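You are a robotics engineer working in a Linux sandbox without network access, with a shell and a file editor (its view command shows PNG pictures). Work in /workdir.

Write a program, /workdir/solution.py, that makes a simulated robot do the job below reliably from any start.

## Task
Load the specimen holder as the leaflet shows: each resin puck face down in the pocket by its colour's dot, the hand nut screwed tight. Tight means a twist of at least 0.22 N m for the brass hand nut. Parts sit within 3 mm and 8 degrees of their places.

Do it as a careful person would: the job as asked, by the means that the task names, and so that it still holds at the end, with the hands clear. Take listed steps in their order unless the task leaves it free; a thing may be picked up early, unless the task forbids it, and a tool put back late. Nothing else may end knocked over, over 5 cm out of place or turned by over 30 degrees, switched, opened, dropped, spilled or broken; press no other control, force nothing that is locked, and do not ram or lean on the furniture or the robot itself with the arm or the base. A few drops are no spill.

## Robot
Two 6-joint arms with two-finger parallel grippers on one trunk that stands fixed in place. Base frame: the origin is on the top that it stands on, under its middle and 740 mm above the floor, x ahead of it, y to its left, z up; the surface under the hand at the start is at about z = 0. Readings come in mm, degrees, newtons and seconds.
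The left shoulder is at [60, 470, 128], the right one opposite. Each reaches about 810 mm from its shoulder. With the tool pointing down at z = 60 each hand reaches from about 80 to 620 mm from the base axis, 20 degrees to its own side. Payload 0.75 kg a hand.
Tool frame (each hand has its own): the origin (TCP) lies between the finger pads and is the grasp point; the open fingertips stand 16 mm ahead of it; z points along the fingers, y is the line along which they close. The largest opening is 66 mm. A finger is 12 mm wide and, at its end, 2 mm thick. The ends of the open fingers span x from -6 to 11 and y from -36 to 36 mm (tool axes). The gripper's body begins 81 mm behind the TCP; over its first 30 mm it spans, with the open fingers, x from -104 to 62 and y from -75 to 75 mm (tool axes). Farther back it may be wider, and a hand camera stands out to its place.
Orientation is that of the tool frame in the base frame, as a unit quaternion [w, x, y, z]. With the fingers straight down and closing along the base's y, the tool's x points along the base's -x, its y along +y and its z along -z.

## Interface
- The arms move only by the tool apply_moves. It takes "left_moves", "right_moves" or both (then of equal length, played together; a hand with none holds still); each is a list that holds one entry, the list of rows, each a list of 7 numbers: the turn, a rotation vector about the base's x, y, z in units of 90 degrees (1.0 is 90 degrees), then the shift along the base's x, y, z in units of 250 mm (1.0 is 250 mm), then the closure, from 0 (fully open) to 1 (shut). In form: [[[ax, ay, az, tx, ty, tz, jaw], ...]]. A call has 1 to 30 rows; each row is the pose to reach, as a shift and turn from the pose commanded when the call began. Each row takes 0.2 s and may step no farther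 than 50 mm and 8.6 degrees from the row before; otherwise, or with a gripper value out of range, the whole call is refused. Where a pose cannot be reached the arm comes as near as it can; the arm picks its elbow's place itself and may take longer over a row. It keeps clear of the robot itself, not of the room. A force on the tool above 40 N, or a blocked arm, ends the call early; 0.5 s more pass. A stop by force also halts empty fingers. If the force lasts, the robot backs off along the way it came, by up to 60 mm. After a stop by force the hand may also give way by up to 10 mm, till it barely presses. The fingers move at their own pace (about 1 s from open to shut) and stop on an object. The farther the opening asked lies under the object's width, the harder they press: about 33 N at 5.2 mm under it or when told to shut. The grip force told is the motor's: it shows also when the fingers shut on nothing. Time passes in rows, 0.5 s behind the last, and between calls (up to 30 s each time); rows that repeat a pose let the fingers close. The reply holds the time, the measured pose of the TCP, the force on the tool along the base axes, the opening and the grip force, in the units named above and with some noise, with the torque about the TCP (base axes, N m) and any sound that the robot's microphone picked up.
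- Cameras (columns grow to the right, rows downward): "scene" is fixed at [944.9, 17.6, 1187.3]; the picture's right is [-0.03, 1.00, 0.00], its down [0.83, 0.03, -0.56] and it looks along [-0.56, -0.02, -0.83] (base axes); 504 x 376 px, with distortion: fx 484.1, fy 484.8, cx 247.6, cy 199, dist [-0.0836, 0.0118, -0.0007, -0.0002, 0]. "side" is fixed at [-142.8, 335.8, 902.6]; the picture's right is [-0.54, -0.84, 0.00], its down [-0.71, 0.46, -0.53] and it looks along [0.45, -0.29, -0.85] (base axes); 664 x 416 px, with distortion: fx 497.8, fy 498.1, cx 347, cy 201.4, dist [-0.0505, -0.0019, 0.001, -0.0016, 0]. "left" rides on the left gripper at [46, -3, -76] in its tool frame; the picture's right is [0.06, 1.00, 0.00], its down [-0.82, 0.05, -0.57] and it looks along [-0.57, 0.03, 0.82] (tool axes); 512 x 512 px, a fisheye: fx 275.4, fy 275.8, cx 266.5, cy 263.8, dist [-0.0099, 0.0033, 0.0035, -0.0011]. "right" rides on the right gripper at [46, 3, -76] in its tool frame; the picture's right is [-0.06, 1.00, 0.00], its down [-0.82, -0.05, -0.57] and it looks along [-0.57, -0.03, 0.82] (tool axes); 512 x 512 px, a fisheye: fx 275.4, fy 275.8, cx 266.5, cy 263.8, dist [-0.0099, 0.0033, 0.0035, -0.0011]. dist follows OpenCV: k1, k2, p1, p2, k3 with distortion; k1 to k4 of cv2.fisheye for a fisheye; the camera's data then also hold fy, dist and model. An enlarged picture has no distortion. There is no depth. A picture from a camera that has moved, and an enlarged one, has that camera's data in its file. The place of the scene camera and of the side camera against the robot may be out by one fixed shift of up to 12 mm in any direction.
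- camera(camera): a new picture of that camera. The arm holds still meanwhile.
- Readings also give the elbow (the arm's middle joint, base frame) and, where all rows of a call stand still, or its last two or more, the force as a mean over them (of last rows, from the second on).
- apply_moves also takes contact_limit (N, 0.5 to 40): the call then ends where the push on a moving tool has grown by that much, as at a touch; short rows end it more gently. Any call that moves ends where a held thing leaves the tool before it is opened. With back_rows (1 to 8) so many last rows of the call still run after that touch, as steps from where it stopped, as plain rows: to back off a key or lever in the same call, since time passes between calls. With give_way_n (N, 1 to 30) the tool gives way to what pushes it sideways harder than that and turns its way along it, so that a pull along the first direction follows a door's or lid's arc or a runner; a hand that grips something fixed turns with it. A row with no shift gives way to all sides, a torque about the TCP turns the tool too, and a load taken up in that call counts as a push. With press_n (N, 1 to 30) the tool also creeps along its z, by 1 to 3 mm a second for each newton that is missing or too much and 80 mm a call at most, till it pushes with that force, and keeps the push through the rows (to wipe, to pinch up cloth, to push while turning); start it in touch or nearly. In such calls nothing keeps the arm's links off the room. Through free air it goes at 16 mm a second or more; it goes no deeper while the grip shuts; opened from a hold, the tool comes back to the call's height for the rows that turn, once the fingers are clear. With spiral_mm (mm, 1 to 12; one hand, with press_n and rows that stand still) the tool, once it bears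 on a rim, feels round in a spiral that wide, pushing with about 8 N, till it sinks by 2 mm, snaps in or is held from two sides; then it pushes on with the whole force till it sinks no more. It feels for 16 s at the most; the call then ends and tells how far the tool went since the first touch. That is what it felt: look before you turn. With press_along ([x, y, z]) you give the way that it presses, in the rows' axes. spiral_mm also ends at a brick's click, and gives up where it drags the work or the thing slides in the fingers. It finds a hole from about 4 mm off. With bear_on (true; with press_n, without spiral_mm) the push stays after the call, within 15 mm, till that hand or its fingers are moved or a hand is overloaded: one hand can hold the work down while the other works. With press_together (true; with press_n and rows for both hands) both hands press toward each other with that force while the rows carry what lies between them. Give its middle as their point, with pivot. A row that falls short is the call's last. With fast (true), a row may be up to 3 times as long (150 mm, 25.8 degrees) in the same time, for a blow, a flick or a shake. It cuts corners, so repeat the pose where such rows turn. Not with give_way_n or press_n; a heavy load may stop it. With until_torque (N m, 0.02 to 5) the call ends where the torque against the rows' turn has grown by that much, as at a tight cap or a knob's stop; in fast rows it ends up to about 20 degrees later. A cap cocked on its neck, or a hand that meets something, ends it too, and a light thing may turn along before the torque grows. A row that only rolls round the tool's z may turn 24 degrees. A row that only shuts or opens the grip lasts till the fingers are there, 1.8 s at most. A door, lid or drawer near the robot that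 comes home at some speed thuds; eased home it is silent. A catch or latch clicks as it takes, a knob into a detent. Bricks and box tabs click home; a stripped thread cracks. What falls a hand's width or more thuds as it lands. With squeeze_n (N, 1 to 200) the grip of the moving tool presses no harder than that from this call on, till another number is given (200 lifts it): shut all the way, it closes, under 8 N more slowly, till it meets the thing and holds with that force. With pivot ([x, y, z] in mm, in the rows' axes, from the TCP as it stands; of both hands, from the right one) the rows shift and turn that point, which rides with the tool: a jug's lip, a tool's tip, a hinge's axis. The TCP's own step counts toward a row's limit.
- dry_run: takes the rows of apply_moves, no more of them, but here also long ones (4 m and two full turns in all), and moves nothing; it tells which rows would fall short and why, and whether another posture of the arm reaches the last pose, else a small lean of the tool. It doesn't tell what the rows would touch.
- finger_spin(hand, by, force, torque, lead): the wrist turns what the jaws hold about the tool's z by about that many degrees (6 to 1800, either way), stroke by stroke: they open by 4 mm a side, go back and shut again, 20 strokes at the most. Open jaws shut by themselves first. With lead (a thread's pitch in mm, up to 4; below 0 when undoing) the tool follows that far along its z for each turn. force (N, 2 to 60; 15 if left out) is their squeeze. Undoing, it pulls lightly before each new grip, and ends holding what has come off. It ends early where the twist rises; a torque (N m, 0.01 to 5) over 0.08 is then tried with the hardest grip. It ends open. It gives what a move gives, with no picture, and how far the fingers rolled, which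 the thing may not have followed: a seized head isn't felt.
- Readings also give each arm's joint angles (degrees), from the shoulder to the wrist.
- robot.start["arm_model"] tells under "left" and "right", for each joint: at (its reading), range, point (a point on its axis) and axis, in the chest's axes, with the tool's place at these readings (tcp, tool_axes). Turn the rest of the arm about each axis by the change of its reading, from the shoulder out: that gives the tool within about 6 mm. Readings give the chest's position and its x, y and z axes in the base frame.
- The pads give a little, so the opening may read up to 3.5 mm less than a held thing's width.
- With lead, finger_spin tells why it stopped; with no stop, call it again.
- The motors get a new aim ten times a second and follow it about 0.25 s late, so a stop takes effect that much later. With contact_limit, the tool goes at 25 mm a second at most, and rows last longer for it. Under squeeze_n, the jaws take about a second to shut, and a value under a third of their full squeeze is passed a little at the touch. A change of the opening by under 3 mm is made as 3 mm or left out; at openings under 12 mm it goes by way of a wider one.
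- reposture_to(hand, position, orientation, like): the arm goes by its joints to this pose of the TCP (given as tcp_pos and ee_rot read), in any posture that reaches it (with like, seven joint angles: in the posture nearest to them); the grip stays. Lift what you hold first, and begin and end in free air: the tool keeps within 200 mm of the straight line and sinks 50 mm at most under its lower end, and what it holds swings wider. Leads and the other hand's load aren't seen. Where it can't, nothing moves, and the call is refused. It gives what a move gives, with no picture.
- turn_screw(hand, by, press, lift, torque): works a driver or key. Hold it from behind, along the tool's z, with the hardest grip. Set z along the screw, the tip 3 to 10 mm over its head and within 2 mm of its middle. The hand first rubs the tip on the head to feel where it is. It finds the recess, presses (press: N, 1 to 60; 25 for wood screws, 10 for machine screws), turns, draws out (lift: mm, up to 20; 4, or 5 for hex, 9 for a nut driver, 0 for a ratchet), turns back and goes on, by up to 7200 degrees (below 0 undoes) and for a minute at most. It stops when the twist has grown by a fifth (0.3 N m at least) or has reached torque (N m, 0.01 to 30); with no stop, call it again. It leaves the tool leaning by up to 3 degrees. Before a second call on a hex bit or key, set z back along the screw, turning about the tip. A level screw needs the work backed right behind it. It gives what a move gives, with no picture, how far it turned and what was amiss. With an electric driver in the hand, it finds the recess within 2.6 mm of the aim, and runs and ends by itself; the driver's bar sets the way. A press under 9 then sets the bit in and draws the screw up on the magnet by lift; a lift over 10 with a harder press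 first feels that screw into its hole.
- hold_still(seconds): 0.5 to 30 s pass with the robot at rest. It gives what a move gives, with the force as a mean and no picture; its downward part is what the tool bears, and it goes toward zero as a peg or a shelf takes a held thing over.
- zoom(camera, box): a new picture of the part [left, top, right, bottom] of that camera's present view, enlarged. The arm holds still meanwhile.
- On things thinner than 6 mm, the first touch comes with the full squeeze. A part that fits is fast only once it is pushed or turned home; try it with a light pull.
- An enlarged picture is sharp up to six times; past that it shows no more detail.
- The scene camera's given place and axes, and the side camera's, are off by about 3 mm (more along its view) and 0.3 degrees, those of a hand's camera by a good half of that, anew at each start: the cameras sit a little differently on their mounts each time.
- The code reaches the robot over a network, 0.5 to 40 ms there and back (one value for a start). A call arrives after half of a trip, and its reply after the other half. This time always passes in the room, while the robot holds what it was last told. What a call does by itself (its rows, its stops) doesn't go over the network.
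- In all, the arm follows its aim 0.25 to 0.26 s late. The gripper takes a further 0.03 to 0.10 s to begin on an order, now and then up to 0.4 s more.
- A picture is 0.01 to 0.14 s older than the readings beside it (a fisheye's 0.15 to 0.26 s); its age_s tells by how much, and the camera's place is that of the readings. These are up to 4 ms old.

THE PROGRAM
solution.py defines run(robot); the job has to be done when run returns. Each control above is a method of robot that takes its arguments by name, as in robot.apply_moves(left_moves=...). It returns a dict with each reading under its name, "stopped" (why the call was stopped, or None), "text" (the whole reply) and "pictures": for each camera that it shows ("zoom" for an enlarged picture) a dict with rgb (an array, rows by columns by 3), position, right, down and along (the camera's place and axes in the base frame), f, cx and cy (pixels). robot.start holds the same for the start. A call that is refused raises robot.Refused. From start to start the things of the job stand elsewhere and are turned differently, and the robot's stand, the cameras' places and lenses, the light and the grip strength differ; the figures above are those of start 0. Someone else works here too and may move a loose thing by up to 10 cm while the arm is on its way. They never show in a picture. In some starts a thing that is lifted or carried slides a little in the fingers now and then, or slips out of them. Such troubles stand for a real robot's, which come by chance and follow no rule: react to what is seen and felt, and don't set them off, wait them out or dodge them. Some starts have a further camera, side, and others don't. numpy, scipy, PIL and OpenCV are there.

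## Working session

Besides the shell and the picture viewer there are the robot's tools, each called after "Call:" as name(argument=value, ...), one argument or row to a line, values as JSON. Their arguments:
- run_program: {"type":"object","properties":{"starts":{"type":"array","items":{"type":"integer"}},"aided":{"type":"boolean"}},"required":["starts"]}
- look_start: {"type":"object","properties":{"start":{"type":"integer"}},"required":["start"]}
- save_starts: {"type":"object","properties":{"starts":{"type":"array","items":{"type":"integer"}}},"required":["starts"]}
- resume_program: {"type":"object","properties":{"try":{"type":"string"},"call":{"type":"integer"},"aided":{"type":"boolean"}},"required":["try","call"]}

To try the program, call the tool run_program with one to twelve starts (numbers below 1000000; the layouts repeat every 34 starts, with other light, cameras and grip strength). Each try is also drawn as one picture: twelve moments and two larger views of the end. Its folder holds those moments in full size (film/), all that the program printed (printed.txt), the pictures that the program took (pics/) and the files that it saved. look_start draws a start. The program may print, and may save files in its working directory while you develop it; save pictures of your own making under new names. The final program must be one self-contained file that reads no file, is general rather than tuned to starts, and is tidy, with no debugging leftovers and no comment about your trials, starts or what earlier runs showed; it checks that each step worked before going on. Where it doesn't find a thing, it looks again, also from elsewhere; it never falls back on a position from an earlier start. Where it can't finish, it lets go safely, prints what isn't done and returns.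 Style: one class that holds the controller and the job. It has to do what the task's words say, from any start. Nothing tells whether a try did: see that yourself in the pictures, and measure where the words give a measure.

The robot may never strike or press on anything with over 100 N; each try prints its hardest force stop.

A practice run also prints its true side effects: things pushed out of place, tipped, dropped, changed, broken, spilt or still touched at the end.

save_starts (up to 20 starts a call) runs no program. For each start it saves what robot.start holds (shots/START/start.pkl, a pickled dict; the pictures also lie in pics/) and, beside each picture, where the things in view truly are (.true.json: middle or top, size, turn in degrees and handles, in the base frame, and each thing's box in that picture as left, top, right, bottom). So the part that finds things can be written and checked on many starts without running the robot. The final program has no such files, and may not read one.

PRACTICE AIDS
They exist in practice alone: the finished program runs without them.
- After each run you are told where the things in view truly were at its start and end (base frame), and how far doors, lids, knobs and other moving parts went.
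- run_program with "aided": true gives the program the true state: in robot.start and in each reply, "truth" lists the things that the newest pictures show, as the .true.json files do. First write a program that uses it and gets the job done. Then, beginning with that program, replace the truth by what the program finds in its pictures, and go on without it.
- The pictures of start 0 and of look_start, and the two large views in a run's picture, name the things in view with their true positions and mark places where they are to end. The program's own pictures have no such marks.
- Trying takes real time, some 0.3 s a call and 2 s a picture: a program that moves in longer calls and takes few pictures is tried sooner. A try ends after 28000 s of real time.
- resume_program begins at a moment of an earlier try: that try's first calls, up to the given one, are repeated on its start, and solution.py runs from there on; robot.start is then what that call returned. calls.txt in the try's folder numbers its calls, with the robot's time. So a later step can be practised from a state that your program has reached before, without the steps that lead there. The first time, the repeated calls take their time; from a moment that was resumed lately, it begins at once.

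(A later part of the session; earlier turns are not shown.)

Call:
run_program(
  starts=[2,0,7,29,21,32,24],
)

```text
start 2: the program ran to its end; ended at 4 s after 34 calls; force stops 0; side effects: none; picture: runs/008_start2/film.png
truly, at the start (base frame, mm): levelling plate middle [291.0, -52.0, 38.0], turned -90.0 degrees; silver pocket disc middle [373.0, 151.0, 30.0], turned -90.0 degrees; brass drive pin middle [430.0, 262.0, 29.0], turned -90.0 degrees; brass drive pin middle [375.0, 262.0, 29.0], turned -90.0 degrees; brass drive pin middle [318.0, 294.0, 20.0], turned -143.0 degrees; red resin puck middle [232.0, -309.0, 30.0], turned 101.0 degrees; yellow resin puck middle [243.0, 107.0, 30.0], turned -90.0 degrees; green resin puck middle [182.0, 293.0, 12.0], turned -161.0 degrees; blue resin puck middle [248.0, -254.0, 30.0], turned -94.0 degrees; black resin puck middle [243.0, 175.0, 30.0], turned -90.0 degrees; white resin puck middle [248.0, -416.0, 30.0], turned 83.0 degrees; blue pressure plate middle [374.0, -303.0, 28.0], turned -94.0 degrees; brass hand nut middle [352.0, -423.0, 26.0], turned 130.0 degrees; grey specimen holder board middle [335.0, 175.0, 9.0], turned -90.0 degrees; specimen holder leaflet middle [583.0, -60.0, 133.0], turned -90.0 degrees; beige specimen holder board middle [334.0, -328.0, 9.0], turned -94.0 degrees
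truly, at the end (base frame, mm): levelling plate middle [291.0, -52.0, 38.0], turned -90.0 degrees; silver pocket disc middle [373.0, 151.0, 30.0], turned -90.0 degrees; brass drive pin middle [430.0, 262.0, 29.0], turned -90.0 degrees; brass drive pin middle [375.0, 262.0, 29.0], turned -90.0 degrees; brass drive pin middle [318.0, 294.0, 20.0], turned -143.0 degrees; red resin puck middle [232.0, -309.0, 30.0], turned 101.0 degrees; yellow resin puck middle [243.0, 107.0, 30.0], turned -90.0 degrees; green resin puck middle [182.0, 293.0, 12.0], turned -161.0 degrees; blue resin puck middle [248.0, -254.0, 30.0], turned -94.0 degrees; black resin puck middle [243.0, 175.0, 30.0], turned -90.0 degrees; white resin puck middle [248.0, -416.0, 30.0], turned 83.0 degrees; blue pressure plate middle [374.0, -303.0, 28.0], turned -94.0 degrees; brass hand nut middle [352.0, -423.0, 26.0], turned 130.0 degrees; grey specimen holder board middle [335.0, 175.0, 9.0], turned -90.0 degrees; beige specimen holder board middle [334.0, -328.0, 9.0], turned -94.0 degrees; specimen holder leaflet middle [583.0, -60.0, 133.0], turned -90.0 degrees
 19, 20, 21, 22, 23, 24, 25, 26 (row 15: the arm would meet the robot's body; short by 13.0 mm and 0.0 
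75 150 -150 row 15, 16, 17, 18, 19, 20, 21, 22, 23, 24, 25, 26 (row 15: the arm would meet the robot's body; short by 13.0 mm and 0.0 
75 150 90 row 15, 16, 17, 18, 19, 20, 21, 22, 23, 24, 25, 26 (row 15: the arm would meet the robot's body; short by 12.0 mm and 0.0 
0 30 0 row 13, 14, 15, 16, 17, 18, 19, 20, 21, 22, 23, 24, 25, 26 (row 13: the arm would meet the robot's body; short by 10.0 mm 
0 30 -90 row 13, 14, 15, 16, 17, 18, 19, 20, 21, 22, 23, 24, 25, 26 (row 13: the arm would meet the robot's body; short by 10.0 mm 
0 30 -150 row 13, 14, 15, 16, 17, 18, 19, 20, 21, 22, 23, 24, 25, 26 (row 13: the arm would meet the robot's body; short by 10.0 mm 
0 30 90 row 13, 14, 15, 16, 17, 18, 19, 20, 21, 22, 23, 24, 25, 26 (row 13: the arm would meet the robot's body; short by 10.0 mm 
0 150 0 row 13, 14, 15, 16, 17, 18, 19, 20, 21, 22, 23, 24, 25, 26 (row 13: the arm would meet the robot's body; short by 10.0 mm 
0 150 -90 row 13, 14, 15, 16, 17, 18, 19, 20, 21, 22, 23, 24, 25, 26 (row 13: the arm would meet the robot's body; short by 10.0 mm 
0 150 -150 row 13, 14, 15, 16, 17, 18, 19, 20, 21, 22, 23, 24, 25, 26 (row 13: the arm would meet the robot's body; short by 10.0 mm 
0 150 90 row 13, 14, 15, 16, 17, 18, 19, 20, 21, 22, 23, 24, 25, 26 (row 13: the arm would meet the robot's body; short by 10.0 mm 
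-60 30 0 row 11, 12, 13, 14, 15, 16, 17, 18, 19, 20, 21, 22, 23, 24, 25, 26 (row 11: the arm would meet the robot's body; short by 
-60 30 -90 row 11, 12, 13, 14, 15, 16, 17, 18, 19, 20, 21, 22, 23, 24, 25, 26 (row 11: the arm would meet the robot's body; short by 
-60 30 -150 row 11, 12, 13, 14, 15, 16, 17, 18, 19, 20, 21, 22, 23, 24, 25, 26 (row 11: the arm would meet the robot's body; short by 
-60 30 90 row 11, 12, 13, 14, 15, 16, 17, 18, 19, 20, 21, 22, 23, 24, 25, 26 (row 11: the arm would meet the robot's body; short by 
-60 150 0 row 1, 2, 11, 12, 13, 14, 15, 16, 17, 18, 19, 20, 21, 22, 23, 24, 25, 26 (row 1: the arm is stretched; short by 11.0 mm an
-60 150 -90 row 1, 2, 3, 11, 12, 13, 14, 15, 16, 17, 18, 19, 20, 21, 22, 23, 24, 25, 26 (row 1: the arm is stretched; short by 12.0 mm
-60 150 -150 row 1, 2, 11, 12, 13, 14, 15, 16, 17, 18, 19, 20, 21, 22, 23, 24, 25, 26 (row 1: the arm is stretched; short by 13.0 mm an
-60 150 90 row 1, 2, 11, 12, 13, 14, 15, 16, 17, 18, 19, 20, 21, 22, 23, 24, 25, 26 (row 1: the arm is stretched; short by 13.0 mm an

start 0: the program ran to its end; ended at 47 s after 28 calls; force stops 0; side effects: none; picture: runs/008_start0/film.png
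truly, at the start (base frame, mm): levelling plate middle [309.0, -21.0, 38.0], turned -85.0 degrees; silver pocket disc middle [360.0, 185.0, 30.0], turned -95.0 degrees; brass drive pin middle [430.0, 344.0, 20.0], turned 151.0 degrees; brass drive pin middle [371.0, 296.0, 29.0], turned -95.0 degrees; brass drive pin middle [290.0, 344.0, 20.0], turned -115.0 degrees; red resin puck middle [239.0, -264.0, 30.0], turned -87.0 degrees; yellow resin puck middle [208.0, 70.0, 12.0], turned 106.0 degrees; green resin puck middle [221.0, 323.0, 30.0], turned -81.0 degrees; blue resin puck middle [236.0, -196.0, 30.0], turned -87.0 degrees; black resin puck middle [226.0, 238.0, 30.0], turned -151.0 degrees; white resin puck middle [242.0, -332.0, 30.0], turned -87.0 degrees; blue pressure plate middle [367.0, -230.0, 28.0], turned -87.0 degrees; brass hand nut middle [306.0, -353.0, 26.0], turned -76.0 degrees; grey specimen holder board middle [324.0, 212.0, 9.0], turned -95.0 degrees; beige specimen holder board middle [331.0, -260.0, 9.0], turned -87.0 degrees; specimen holder leaflet middle [592.0, -14.0, 133.0], turned -88.0 degrees
truly, at the end (base frame, mm): levelling plate middle [309.0, -21.0, 38.0], turned -85.0 degrees; silver pocket disc middle [360.0, 185.0, 30.0], turned -95.0 degrees; brass drive pin middle [430.0, 344.0, 20.0], turned 151.0 degrees; brass drive pin middle [371.0, 296.0, 29.0], turned -95.0 degrees; brass drive pin middle [290.0, 344.0, 20.0], turned -115.0 degrees; red resin puck middle [239.0, -264.0, 30.0], turned -87.0 degrees; yellow resin puck middle [208.0, 70.0, 12.0], turned 106.0 degrees; green resin puck middle [221.0, 323.0, 30.0], turned -81.0 degrees; blue resin puck middle [236.0, -196.0, 30.0], turned -87.0 degrees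; black resin puck middle [226.0, 238.0, 30.0], turned -151.0 degrees; white resin puck middle [242.0, -332.0, 30.0], turned -87.0 degrees; blue pressure plate middle [367.0, -230.0, 28.0], turned -87.0 degrees; brass hand nut middle [306.0, -353.0, 26.0], turned -76.0 degrees; beige specimen holder board middle [331.0, -260.0, 9.0], turned -87.0 degrees; grey specimen holder board middle [324.0, 212.0, 9.0], turned -95.0 degrees; yellow polishing cloth middle [101.0, -733.0, 19.0], its own corners [[45.0, -735.0, 1.0], [100.0, -815.0, 1.0], [151.0, -812.0, 5.0], [90.0, -594.0, 1.0]], 27% lying open

start 7: the program ran to its end; ended at 46 s after 28 calls; force stops 0; side effects: none; picture: runs/008_start7/film.png
truly, at the start (base frame, mm): levelling plate middle [313.0, -9.0, 38.0], turned 175.0 degrees; silver pocket disc middle [373.0, 201.0, 30.0], turned -90.0 degrees; brass drive pin middle [284.0, 346.0, 20.0], turned -108.0 degrees; brass drive pin middle [311.0, 363.0, 6.0], turned 180.0 degrees; brass drive pin middle [320.0, 312.0, 29.0], turned -90.0 degrees; red resin puck middle [266.0, -266.0, 30.0], turned -69.0 degrees; yellow resin puck middle [243.0, 157.0, 30.0], turned -90.0 degrees; green resin puck middle [191.0, 292.0, 18.0], turned -74.0 degrees; blue resin puck middle [258.0, -181.0, 30.0], turned 154.0 degrees; black resin puck middle [258.0, 209.0, 30.0], turned 52.0 degrees; white resin puck middle [215.0, -347.0, 30.0], turned -54.0 degrees; blue pressure plate middle [372.0, -217.0, 28.0], turned -89.0 degrees; brass hand nut middle [422.0, -329.0, 26.0], turned -89.0 degrees; grey specimen holder board middle [335.0, 225.0, 9.0], turned -90.0 degrees; beige specimen holder board middle [335.0, -246.0, 9.0], turned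 -89.0 degrees; specimen holder leaflet middle [591.0, 63.0, 133.0], turned -87.0 degrees
truly, at the end (base frame, mm): levelling plate middle [313.0, -9.0, 38.0], turned 175.0 degrees; silver pocket disc middle [373.0, 201.0, 30.0], turned -90.0 degrees; brass drive pin middle [284.0, 346.0, 20.0], turned -108.0 degrees; brass drive pin middle [311.0, 363.0, 6.0], turned 180.0 degrees; brass drive pin middle [320.0, 312.0, 29.0], turned -90.0 degrees; red resin puck middle [266.0, -266.0, 30.0], turned -69.0 degrees; yellow resin puck middle [243.0, 157.0, 30.0], turned -90.0 degrees; green resin puck middle [191.0, 292.0, 18.0], turned -74.0 degrees; blue resin puck middle [258.0, -181.0, 30.0], turned 154.0 degrees; black resin puck middle [258.0, 209.0, 30.0], turned 52.0 degrees; white resin puck middle [215.0, -347.0, 30.0], turned -54.0 degrees; blue pressure plate middle [372.0, -217.0, 28.0], turned -89.0 degrees; brass hand nut middle [422.0, -329.0, 26.0], turned -89.0 degrees; beige specimen holder board middle [335.0, -246.0, 9.0], turned -89.0 degrees; grey specimen holder board middle [335.0, 225.0, 9.0], turned -90.0 degrees; yellow polishing cloth middle [100.0, -733.0, 19.0], its own corners [[45.0, -735.0, 1.0], [100.0, -815.0, 1.0], [151.0, -812.0, 5.0], [89.0, -594.0, 1.0]], 27% lying open

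start 29: the program ran to its end; ended at 47 s after 28 calls; force stops 0; side effects: none; picture: runs/008_start29/film.png
truly, at the start (base frame, mm): levelling plate middle [308.0, -11.0, 38.0], turned -87.0 degrees; silver pocket disc middle [377.0, 210.0, 30.0], turned -177.0 degrees; brass drive pin middle [282.0, 366.0, 6.0], turned -5.0 degrees; brass drive pin middle [459.0, 343.0, 29.0], turned 11.0 degrees; brass drive pin middle [331.0, 314.0, 29.0], turned -90.0 degrees; red resin puck middle [255.0, -246.0, 30.0], turned -90.0 degrees; yellow resin puck middle [247.0, 122.0, 30.0], turned 123.0 degrees; green resin puck middle [186.0, 304.0, 15.0], turned -81.0 degrees; blue resin puck middle [276.0, -174.0, 30.0], turned -121.0 degrees; black resin puck middle [254.0, 228.0, 30.0], turned -90.0 degrees; white resin puck middle [191.0, -342.0, 15.0], turned -90.0 degrees; blue pressure plate middle [385.0, -219.0, 28.0], turned -90.0 degrees; brass hand nut middle [347.0, -333.0, 26.0], turned 106.0 degrees; grey specimen holder board middle [346.0, 227.0, 9.0], turned -90.0 degrees; specimen holder leaflet middle [589.0, 37.0, 133.0], turned -90.0 degrees; beige specimen holder board middle [347.0, -247.0, 9.0], turned -90.0 degrees
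truly, at the end (base frame, mm): levelling plate middle [308.0, -11.0, 38.0], turned -87.0 degrees; silver pocket disc middle [377.0, 210.0, 30.0], turned -177.0 degrees; brass drive pin middle [282.0, 366.0, 6.0], turned -5.0 degrees; brass drive pin middle [459.0, 343.0, 29.0], turned 11.0 degrees; brass drive pin middle [331.0, 314.0, 29.0], turned -90.0 degrees; red resin puck middle [255.0, -246.0, 30.0], turned -90.0 degrees; yellow resin puck middle [247.0, 122.0, 30.0], turned 123.0 degrees; green resin puck middle [186.0, 304.0, 15.0], turned -81.0 degrees; blue resin puck middle [276.0, -174.0, 30.0], turned -121.0 degrees; black resin puck middle [254.0, 228.0, 30.0], turned -90.0 degrees; white resin puck middle [191.0, -342.0, 15.0], turned -90.0 degrees; blue pressure plate middle [385.0, -219.0, 28.0], turned -90.0 degrees; brass hand nut middle [347.0, -333.0, 26.0], turned 106.0 degrees; beige specimen holder board middle [347.0, -247.0, 9.0], turned -90.0 degrees; grey specimen holder board middle [346.0, 227.0, 9.0], turned -90.0 degrees; yellow polishing cloth middle [100.0, -733.0, 19.0], its own corners [[45.0, -735.0, 1.0], [100.0, -815.0, 1.0], [151.0, -812.0, 5.0], [89.0, -594.0, 1.0]], 27% lying open

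start 21: the program ran to its end; ended at 47 s after 28 calls; force stops 0; side effects: none; picture: runs/008_start21/film.png
truly, at the start (base frame, mm): levelling plate middle [262.0, -15.0, 38.0], turned -76.0 degrees; silver pocket disc middle [373.0, 201.0, 30.0], turned -90.0 degrees; brass drive pin middle [320.0, 344.0, 20.0], turned -149.0 degrees; brass drive pin middle [274.0, 343.0, 20.0], turned -12.0 degrees; brass drive pin middle [320.0, 312.0, 29.0], turned -90.0 degrees; red resin puck middle [238.0, -221.0, 30.0], turned -177.0 degrees; yellow resin puck middle [243.0, 157.0, 30.0], turned -90.0 degrees; green resin puck middle [224.0, 357.0, 12.0], turned 75.0 degrees; blue resin puck middle [262.0, -164.0, 30.0], turned 118.0 degrees; black resin puck middle [243.0, 225.0, 30.0], turned -90.0 degrees; white resin puck middle [258.0, -346.0, 30.0], turned -23.0 degrees; blue pressure plate middle [379.0, -237.0, 28.0], turned -97.0 degrees; brass hand nut middle [392.0, -388.0, 17.0], turned 58.0 degrees; beige specimen holder board middle [337.0, -260.0, 9.0], turned -97.0 degrees; grey specimen holder board middle [335.0, 225.0, 9.0], turned -90.0 degrees; specimen holder leaflet middle [589.0, 23.0, 133.0], turned -90.0 degrees
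truly, at the end (base frame, mm): levelling plate middle [262.0, -15.0, 38.0], turned -76.0 degrees; silver pocket disc middle [373.0, 201.0, 30.0], turned -90.0 degrees; brass drive pin middle [320.0, 344.0, 20.0], turned -149.0 degrees; brass drive pin middle [274.0, 343.0, 20.0], turned -12.0 degrees; brass drive pin middle [320.0, 312.0, 29.0], turned -90.0 degrees; red resin puck middle [238.0, -221.0, 30.0], turned -177.0 degrees; yellow resin puck middle [243.0, 157.0, 30.0], turned -90.0 degrees; green resin puck middle [224.0, 357.0, 12.0], turned 75.0 degrees; blue resin puck middle [262.0, -164.0, 30.0], turned 118.0 degrees; black resin puck middle [243.0, 225.0, 30.0], turned -90.0 degrees; white resin puck middle [258.0, -346.0, 30.0], turned -23.0 degrees; blue pressure plate middle [379.0, -237.0, 28.0], turned -97.0 degrees; brass hand nut middle [392.0, -388.0, 17.0], turned 58.0 degrees; beige specimen holder board middle [337.0, -260.0, 9.0], turned -97.0 degrees; grey specimen holder board middle [335.0, 225.0, 9.0], turned -90.0 degrees; yellow polishing cloth middle [100.0, -733.0, 19.0], its own corners [[45.0, -735.0, 1.0], [100.0, -815.0, 1.0], [151.0, -812.0, 5.0], [89.0, -594.0, 1.0]], 27% lying open

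start 32: the program ran to its end; ended at 46 s after 28 calls; force stops 0; side effects: none; picture: runs/008_start32/film.png
truly, at the start (base frame, mm): levelling plate middle [354.0, -17.0, 38.0], turned 178.0 degrees; silver pocket disc middle [373.0, 201.0, 30.0], turned -90.0 degrees; brass drive pin middle [316.0, 342.0, 20.0], turned -94.0 degrees; brass drive pin middle [320.0, 312.0, 29.0], turned 24.0 degrees; brass drive pin middle [469.0, 325.0, 20.0], turned 166.0 degrees; red resin puck middle [239.0, -263.0, 30.0], turned -91.0 degrees; yellow resin puck middle [243.0, 157.0, 30.0], turned -90.0 degrees; green resin puck middle [153.0, 327.0, 12.0], turned 29.0 degrees; blue resin puck middle [241.0, -195.0, 30.0], turned -91.0 degrees; black resin puck middle [243.0, 225.0, 30.0], turned -90.0 degrees; white resin puck middle [238.0, -331.0, 30.0], turned -91.0 degrees; blue pressure plate middle [370.0, -238.0, 28.0], turned -91.0 degrees; brass hand nut middle [471.0, -354.0, 18.0], turned -95.0 degrees; grey specimen holder board middle [335.0, 225.0, 9.0], turned -90.0 degrees; beige specimen holder board middle [331.0, -265.0, 9.0], turned -91.0 degrees; specimen holder leaflet middle [577.0, -44.0, 133.0], turned -90.0 degrees
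truly, at the end (base frame, mm): levelling plate middle [354.0, -17.0, 38.0], turned 178.0 degrees; silver pocket disc middle [373.0, 201.0, 30.0], turned -90.0 degrees; brass drive pin middle [316.0, 342.0, 20.0], turned -94.0 degrees; brass drive pin middle [320.0, 312.0, 29.0], turned 24.0 degrees; brass drive pin middle [469.0, 325.0, 20.0], turned 166.0 degrees; red resin puck middle [239.0, -263.0, 30.0], turned -91.0 degrees; yellow resin puck middle [243.0, 157.0, 30.0], turned -90.0 degrees; green resin puck middle [153.0, 327.0, 12.0], turned 29.0 degrees; blue resin puck middle [241.0, -195.0, 30.0], turned -91.0 degrees; black resin puck middle [243.0, 225.0, 30.0], turned -90.0 degrees; white resin puck middle [238.0, -331.0, 30.0], turned -91.0 degrees; blue pressure plate middle [370.0, -238.0, 28.0], turned -91.0 degrees; brass hand nut middle [471.0, -354.0, 18.0], turned -95.0 degrees; beige specimen holder board middle [331.0, -265.0, 9.0], turned -91.0 degrees; grey specimen holder board middle [335.0, 225.0, 9.0], turned -90.0 degrees; yellow polishing cloth middle [100.0, -733.0, 19.0], its own corners [[45.0, -735.0, 1.0], [100.0, -815.0, 1.0], [151.0, -812.0, 5.0], [89.0, -594.0, 1.0]], 27% lying open

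start 24: the program ran to its end; ended at 46 s after 28 calls; force stops 0; side effects: none; picture: runs/008_start24/film.png
truly, at the start (base frame, mm): levelling plate middle [309.0, -70.0, 38.0], turned -83.0 degrees; silver pocket disc middle [379.0, 160.0, 30.0], turned -87.0 degrees; brass drive pin middle [430.0, 274.0, 29.0], turned -87.0 degrees; brass drive pin middle [464.0, 279.0, 29.0], turned 142.0 degrees; brass drive pin middle [320.0, 268.0, 29.0], turned -87.0 degrees; red resin puck middle [257.0, -289.0, 30.0], turned -91.0 degrees; yellow resin puck middle [251.0, 109.0, 30.0], turned -87.0 degrees; green resin puck middle [162.0, 203.0, 12.0], turned -35.0 degrees; blue resin puck middle [258.0, -221.0, 30.0], turned -91.0 degrees; black resin puck middle [266.0, 159.0, 30.0], turned -87.0 degrees; white resin puck middle [242.0, -380.0, 30.0], turned -85.0 degrees; blue pressure plate middle [387.0, -263.0, 28.0], turned -91.0 degrees; brass hand nut middle [412.0, -389.0, 26.0], turned 91.0 degrees; grey specimen holder board middle [339.0, 182.0, 9.0], turned -87.0 degrees; beige specimen holder board middle [349.0, -291.0, 9.0], turned -91.0 degrees; specimen holder leaflet middle [593.0, -44.0, 133.0], turned -89.0 degrees
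truly, at the end (base frame, mm): levelling plate middle [309.0, -70.0, 38.0], turned -83.0 degrees; silver pocket disc middle [379.0, 160.0, 30.0], turned -87.0 degrees; brass drive pin middle [430.0, 274.0, 29.0], turned -87.0 degrees; brass drive pin middle [464.0, 279.0, 29.0], turned 142.0 degrees; brass drive pin middle [320.0, 268.0, 29.0], turned -87.0 degrees; red resin puck middle [257.0, -289.0, 30.0], turned -91.0 degrees; yellow resin puck middle [251.0, 109.0, 30.0], turned -87.0 degrees; green resin puck middle [162.0, 203.0, 12.0], turned -35.0 degrees; blue resin puck middle [258.0, -221.0, 30.0], turned -91.0 degrees; black resin puck middle [266.0, 159.0, 30.0], turned -87.0 degrees; white resin puck middle [242.0, -380.0, 30.0], turned -85.0 degrees; blue pressure plate middle [387.0, -263.0, 28.0], turned -91.0 degrees; brass hand nut middle [412.0, -389.0, 26.0], turned 91.0 degrees; beige specimen holder board middle [349.0, -291.0, 9.0], turned -91.0 degrees; grey specimen holder board middle [339.0, 182.0, 9.0], turned -87.0 degrees; yellow polishing cloth middle [100.0, -783.0, 19.0], its own corners [[45.0, -785.0, 1.0], [100.0, -865.0, 1.0], [151.0, -862.0, 5.0], [89.0, -644.0, 1.0]], 27% lying open
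```

```bash
cd /workdir; cut -c1-120 runs/008_start2/printed.txt | sed -E 's/, row [0-9]+//g'
```

```text
150 30 0 row 16, 17, 18, 19, 20, 21, 22, 23, 24, 25, 26 (row 16: the arm would meet the robot's body; short by 5.0 mm an
150 30 -90 row 16, 17, 18, 19, 20, 21, 22, 23, 24, 25, 26 (row 16: the arm would meet the robot's body; short by 5.0 mm 
150 30 -150 row 16, 17, 18, 19, 20, 21, 22, 23, 24, 25, 26 (row 16: the arm would meet the robot's body; short by 5.0 mm
150 30 90 row 16, 17, 18, 19, 20, 21, 22, 23, 24, 25, 26 (row 16: the arm would meet the robot's body; short by 5.0 mm a
150 150 0 row 16, 17, 18, 19, 20, 21, 22, 23, 24, 25, 26 (row 16: the arm would meet the robot's body; short by 5.0 mm a
150 150 -90 row 16, 17, 18, 19, 20, 21, 22, 23, 24, 25, 26 (row 16: the arm would meet the robot's body; short by 5.0 mm
150 150 -150 row 16, 17, 18, 19, 20, 21, 22, 23, 24, 25, 26 (row 16: the arm would meet the robot's body; short by 5.0 m
150 150 90 row 16, 17, 18, 19, 20, 21, 22, 23, 24, 25, 26 (row 16: the arm would meet the robot's body; short by 5.0 mm 
75 30 0 row 15, 16, 17, 18, 19, 20, 21, 22, 23, 24, 25, 26 (row 15: the arm would meet the robot's body; short by 13.0 m
75 30 -90 row 15, 16, 17, 18, 19, 20, 21, 22, 23, 24, 25, 26 (row 15: the arm would meet the robot's body; short by 13.0
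75 30 -150 row 15, 16, 17, 18, 19, 20, 21, 22, 23, 24, 25, 26 (row 15: the arm would meet the robot's body; short by 13.
75 30 90 row 15, 16, 17, 18, 19, 20, 21, 22, 23, 24, 25, 26 (row 15: the arm would meet the robot's body; short by 12.0 
75 150 0 row 15, 16, 17, 18, 19, 20, 21, 22, 23, 24, 25, 26 (row 15: the arm would meet the robot's body; short by 12.0 
75 150 -90 row 15, 16, 17, 18, 19, 20, 21, 22, 23, 24, 25, 26 (row 15: the arm would meet the robot's body; short by 13.
75 150 -150 row 15, 16, 17, 18, 19, 20, 21, 22, 23, 24, 25, 26 (row 15: the arm would meet the robot's body; short by 13
75 150 90 row 15, 16, 17, 18, 19, 20, 21, 22, 23, 24, 25, 26 (row 15: the arm would meet the robot's body; short by 12.0
0 30 0 row 13, 14, 15, 16, 17, 18, 19, 20, 21, 22, 23, 24, 25, 26 (row 13: the arm would meet the robot's body; short by
0 30 -90 row 13, 14, 15, 16, 17, 18, 19, 20, 21, 22, 23, 24, 25, 26 (row 13: the arm would meet the robot's body; short 
0 30 -150 row 13, 14, 15, 16, 17, 18, 19, 20, 21, 22, 23, 24, 25, 26 (row 13: the arm would meet the robot's body; short
0 30 90 row 13, 14, 15, 16, 17, 18, 19, 20, 21, 22, 23, 24, 25, 26 (row 13: the arm would meet the robot's body; short b
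0 150 0 row 13, 14, 15, 16, 17, 18, 19, 20, 21, 22, 23, 24, 25, 26 (row 13: the arm would meet the robot's body; short b
0 150 -90 row 13, 14, 15, 16, 17, 18, 19, 20, 21, 22, 23, 24, 25, 26 (row 13: the arm would meet the robot's body; short
0 150 -150 row 13, 14, 15, 16, 17, 18, 19, 20, 21, 22, 23, 24, 25, 26 (row 13: the arm would meet the robot's body; shor
0 150 90 row 13, 14, 15, 16, 17, 18, 19, 20, 21, 22, 23, 24, 25, 26 (row 13: the arm would meet the robot's body; short 
-60 30 0 row 11, 12, 13, 14, 15, 16, 17, 18, 19, 20, 21, 22, 23, 24, 25, 26 (row 11: the arm would meet the robot's body
-60 30 -90 row 11, 12, 13, 14, 15, 16, 17, 18, 19, 20, 21, 22, 23, 24, 25, 26 (row 11: the arm would meet the robot's bo
-60 30 -150 row 11, 12, 13, 14, 15, 16, 17, 18, 19, 20, 21, 22, 23, 24, 25, 26 (row 11: the arm would meet the robot's b
-60 30 90 row 11, 12, 13, 14, 15, 16, 17, 18, 19, 20, 21, 22, 23, 24, 25, 26 (row 11: the arm would meet the robot's bod
-60 150 0 row 1, 2, 11, 12, 13, 14, 15, 16, 17, 18, 19, 20, 21, 22, 23, 24, 25, 26 (row 1: the arm is stretched; short b
-60 150 -90 row 1, 2, 3, 11, 12, 13, 14, 15, 16, 17, 18, 19, 20, 21, 22, 23, 24, 25, 26 (row 1: the arm is stretched; sh
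-60 150 -150 row 1, 2, 11, 12, 13, 14, 15, 16, 17, 18, 19, 20, 21, 22, 23, 24, 25, 26 (row 1: the arm is stretched; shor
-60 150 90 row 1, 2, 11, 12, 13, 14, 15, 16, 17, 18, 19, 20, 21, 22, 23, 24, 25, 26 (row 1: the arm is stretched; short 
```

```bash
cd /workdir && ls -la . dev tools runs && cat dev/base.py
```

```text
.:
total 44
drwxr-xr-x  9 agent agent 4096 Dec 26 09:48 .
drwxr-xr-x 22 root  root  4096 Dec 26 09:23 ..
drwxr-xr-x  3 agent agent 4096 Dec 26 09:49 dev
drwxr-xr-x  2 agent agent 4096 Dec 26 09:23 pics
drwxr-xr-x 21 agent agent 4096 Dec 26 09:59 runs
drwxr-xr-x 36 agent agent 4096 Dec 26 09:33 shots
-rw-r--r--  1 agent agent 1215 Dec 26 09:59 solution.py
drwxr-xr-x  3 agent agent 4096 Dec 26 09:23 start0
drwxr-xr-x  2 agent agent 4096 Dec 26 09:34 tools
drwxr-xr-x  2 agent agent 4096 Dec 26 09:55 v

dev:
total 36
drwxr-xr-x 3 agent agent 4096 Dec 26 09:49 .
drwxr-xr-x 9 agent agent 4096 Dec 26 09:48 ..
drwxr-xr-x 2 agent agent 4096 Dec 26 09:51 __pycache__
-rw-r--r-- 1 agent agent 4077 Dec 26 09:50 base.py
-rw-r--r-- 1 agent agent 3521 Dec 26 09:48 calib.py
-rw-r--r-- 1 agent agent  757 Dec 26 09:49 calib2.py
-rw-r--r-- 1 agent agent 1654 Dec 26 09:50 calib3.py
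-rw-r--r-- 1 agent agent 4297 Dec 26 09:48 vis.py

runs:
total 84
drwxr-xr-x 21 agent agent 4096 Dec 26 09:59 .
drwxr-xr-x  9 agent agent 4096 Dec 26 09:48 ..
drwxr-xr-x  3 agent agent 4096 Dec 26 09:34 003_start1
drwxr-xr-x  4 agent agent 4096 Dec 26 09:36 004_start0
drwxr-xr-x  4 agent agent 4096 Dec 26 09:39 005_start0
drwxr-xr-x  4 agent agent 4096 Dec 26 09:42 006_start0
drwxr-xr-x  4 agent agent 4096 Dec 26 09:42 006_start15
drwxr-xr-x  4 agent agent 4096 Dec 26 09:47 006_start3
drwxr-xr-x  4 agent agent 4096 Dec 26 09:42 006_start8
drwxr-xr-x  4 agent agent 4096 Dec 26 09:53 007_start0
drwxr-xr-x  4 agent agent 4096 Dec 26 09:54 007_start2
drwxr-xr-x  4 agent agent 4096 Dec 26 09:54 007_start32
drwxr-xr-x  4 agent agent 4096 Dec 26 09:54 007_start33
drwxr-xr-x  4 agent agent 4096 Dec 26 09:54 007_start6
drwxr-xr-x  4 agent agent 4096 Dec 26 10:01 008_start0
drwxr-xr-x  4 agent agent 4096 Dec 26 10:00 008_start2
drwxr-xr-x  4 agent agent 4096 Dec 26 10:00 008_start21
drwxr-xr-x  4 agent agent 4096 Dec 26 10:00 008_start24
drwxr-xr-x  4 agent agent 4096 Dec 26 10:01 008_start29
drwxr-xr-x  4 agent agent 4096 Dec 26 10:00 008_start32
drwxr-xr-x  4 agent agent 4096 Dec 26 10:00 008_start7

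tools:
total 16
drwxr-xr-x 2 agent agent 4096 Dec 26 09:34 .
drwxr-xr-x 9 agent agent 4096 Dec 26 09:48 ..
-rw-r--r-- 1 agent agent  796 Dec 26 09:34 mont.py
-rw-r--r-- 1 agent agent  293 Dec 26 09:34 truth.py
import numpy as np, pickle, time, cv2
from scipy.spatial.transform import Rotation as Rot
def rv(v): return Rot.from_rotvec(np.asarray(v,float)).as_matrix()
def logR(R): return Rot.from_matrix(R).as_rotvec()
def q2R(q): return Rot.from_quat([q[1],q[2],q[3],q[0]]).as_matrix()
def Rz(d): return rv([0,0,np.radians(d)])
def Ry(d): return rv([0,np.radians(d),0])
def Rx(d): return rv([np.radians(d),0,0])
DOWN=np.diag([-1.,1,-1])
class Log:
    def __init__(s,robot):
        s.robot=robot; s.log=[('start',{},robot.start)]; s.last=robot.start
        s.cmd={h:[np.array(robot.start[h+'_tcp_pos']),q2R(robot.start[h+'_ee_rot'])] for h in ('left','right')}
        s.jaw={'left':0.,'right':0.}
    def call(s,name,**kw):
        t=time.time(); r=getattr(s.robot,name)(**kw); r['wall']=time.time()-t
        r['cmd']={h:[c[0].copy(),c[1].copy()] for h,c in s.cmd.items()}
        s.log.append((name,kw,r)); 
        if 'left_tcp_pos' in r: s.last=r
        return r
    def pose(s,h): return np.array(s.last[h+'_tcp_pos']),q2R(s.last[h+'_ee_rot'])
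    def rows(s,h,poses,**kw):
        p0,R0=s.cmd[h]
        rows=[list(logR(R@R0.T)/(np.pi/2))+list((np.array(p)-p0)/250)+[s.jaw[h]] for p,R in poses]
        s.cmd[h]=[np.array(poses[-1][0],float),poses[-1][1]]
        return s.call('apply_moves',**{h+'_moves':[[[float(x) for x in r] for r in rows]]},**kw)
    def go(s,h,p,R=None,step=30,astep=7,hold=0,**kw):
        p0,R0=s.cmd[h]; p=np.array(p,float); R=R0 if R is None else R
        w=logR(R@R0.T); n=int(max(1,np.ceil(np.linalg.norm(p-p0)/step),np.ceil(np.degrees(np.linalg.norm(w))/astep)))
        poses=[(p0+(p-p0)*k/n,rv(w*k/n)@R0) for k in range(1,n+1)]+[(p,R)]*hold
        for i in range(0,len(poses),30): r=s.rows(h,poses[i:i+30],**kw)
        return r
    def save(s,fn='log.pkl'): pickle.dump(s.log,open(fn,'wb'))
    def err(s,h):
        p,R=s.pose(h); return np.round(p-s.cmd[h][0],1),np.round(np.degrees(logR(R@s.cmd[h][1].T)),2)

SH={'left':np.array([60,470,128.]),'right':np.array([60,-470,128.])}
SG={'left':-1,'right':1}
L1=np.hypot(300,60); A1=np.degrees(np.arctan2(60,300)); L2=300.; L3=200.
def fk(h,q,full=False):
    s=SG[h]; R1=Rz(s*q[0]); R2=R1@Ry(q[1]); e=SH[h]+R2@np.array([60,0,300.])
    R3=R2@Ry(q[2]); w=e+R3@np.array([0,0,L2]); R4=R3@Rz(s*q[3]); R5=R4@Ry(q[4]); R6=R5@Rz(s*q[5])
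    p=w+R6[:,2]*L3
    if full: return p,R6,e,w,[s*np.array([0,0,1.]),R1[:,1],R1[:,1],s*R3[:,2],R4[:,1],s*R6[:,2]],[SH[h],SH[h],e,w,w,w]
    return p,R6
def ik(h,p,R):
    s=SG[h]; w=np.asarray(p)-R[:,2]*L3-SH[h]; a=np.degrees(np.arctan2(w[1],w[0])); r=np.hypot(w[0],w[1]); d=np.hypot(r,w[2])
    c=(d*d-L1*L1-L2*L2)/(2*L1*L2)
    if abs(c)>1: return None
    b=np.arccos(c); up=np.degrees(np.arctan2(r,w[2])-np.arctan2(L2*np.sin(b),L1+L2*np.cos(b)))
    q2=up-A1; q3=np.degrees(b)+A1
    M=(Rz(a)@Ry(q2+q3)).T@R
    q5=np.degrees(np.arccos(np.clip(M[2,2],-1,1))); q4=np.degrees(np.arctan2(M[1,2],M[0,2])); q6=np.degrees(np.arctan2(M[2,1],-M[2,0]))
    return np.array([s*a,q2,q3,s*q4,q5,s*q6])
def qof(r,h): return np.array(r[h+'_joint angles'])[[0,1,3,4,5,6]]
def orient(h,p,yaw=0,lean=0,side=0):
    d=np.asarray(p)-SH[h]; a=np.degrees(np.arctan2(d[1],d[0]))
    return Rz(a+yaw)@Ry(-lean)@Rx(side)@DOWN
def R2q(R):
    x,y,z,w=Rot.from_matrix(R).as_quat(); return [float(w),float(x),float(y),float(z)]
def sync(L,h,p,R):
    r=L.call('reposture_to',hand=h,position=[float(x) for x in p],orientation=R2q(R),like=L.last[h+'_joint angles'])
    L.cmd[h]=[np.array(p,float),R]; r['cmd'][h]=[np.array(p,float),R]; return r
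def jgo(L,h,q,hold=0,mm=40,deg=7.5,**kw):
    q0=ik(h,*L.cmd[h]); k=1
    while True:
        ps=[fk(h,q0+(q-q0)*i/k) for i in range(k+1)]
        if all(np.linalg.norm(a[0]-b[0])<mm and np.degrees(np.linalg.norm(logR(a[1]@b[1].T)))<deg for a,b in zip(ps,ps[1:])): break
        k+=1
    ps=ps[1:]+[ps[-1]]*hold
    for i in range(0,len(ps),30):
        r=L.rows(h,ps[i:i+30],**kw)
        bad=[v for k,v in r.items() if 'reach' in k]
        if bad or r['stopped']: print('SHORT',bad,r['stopped']); sync(L,h,*L.pose(h)); break
    return r
```

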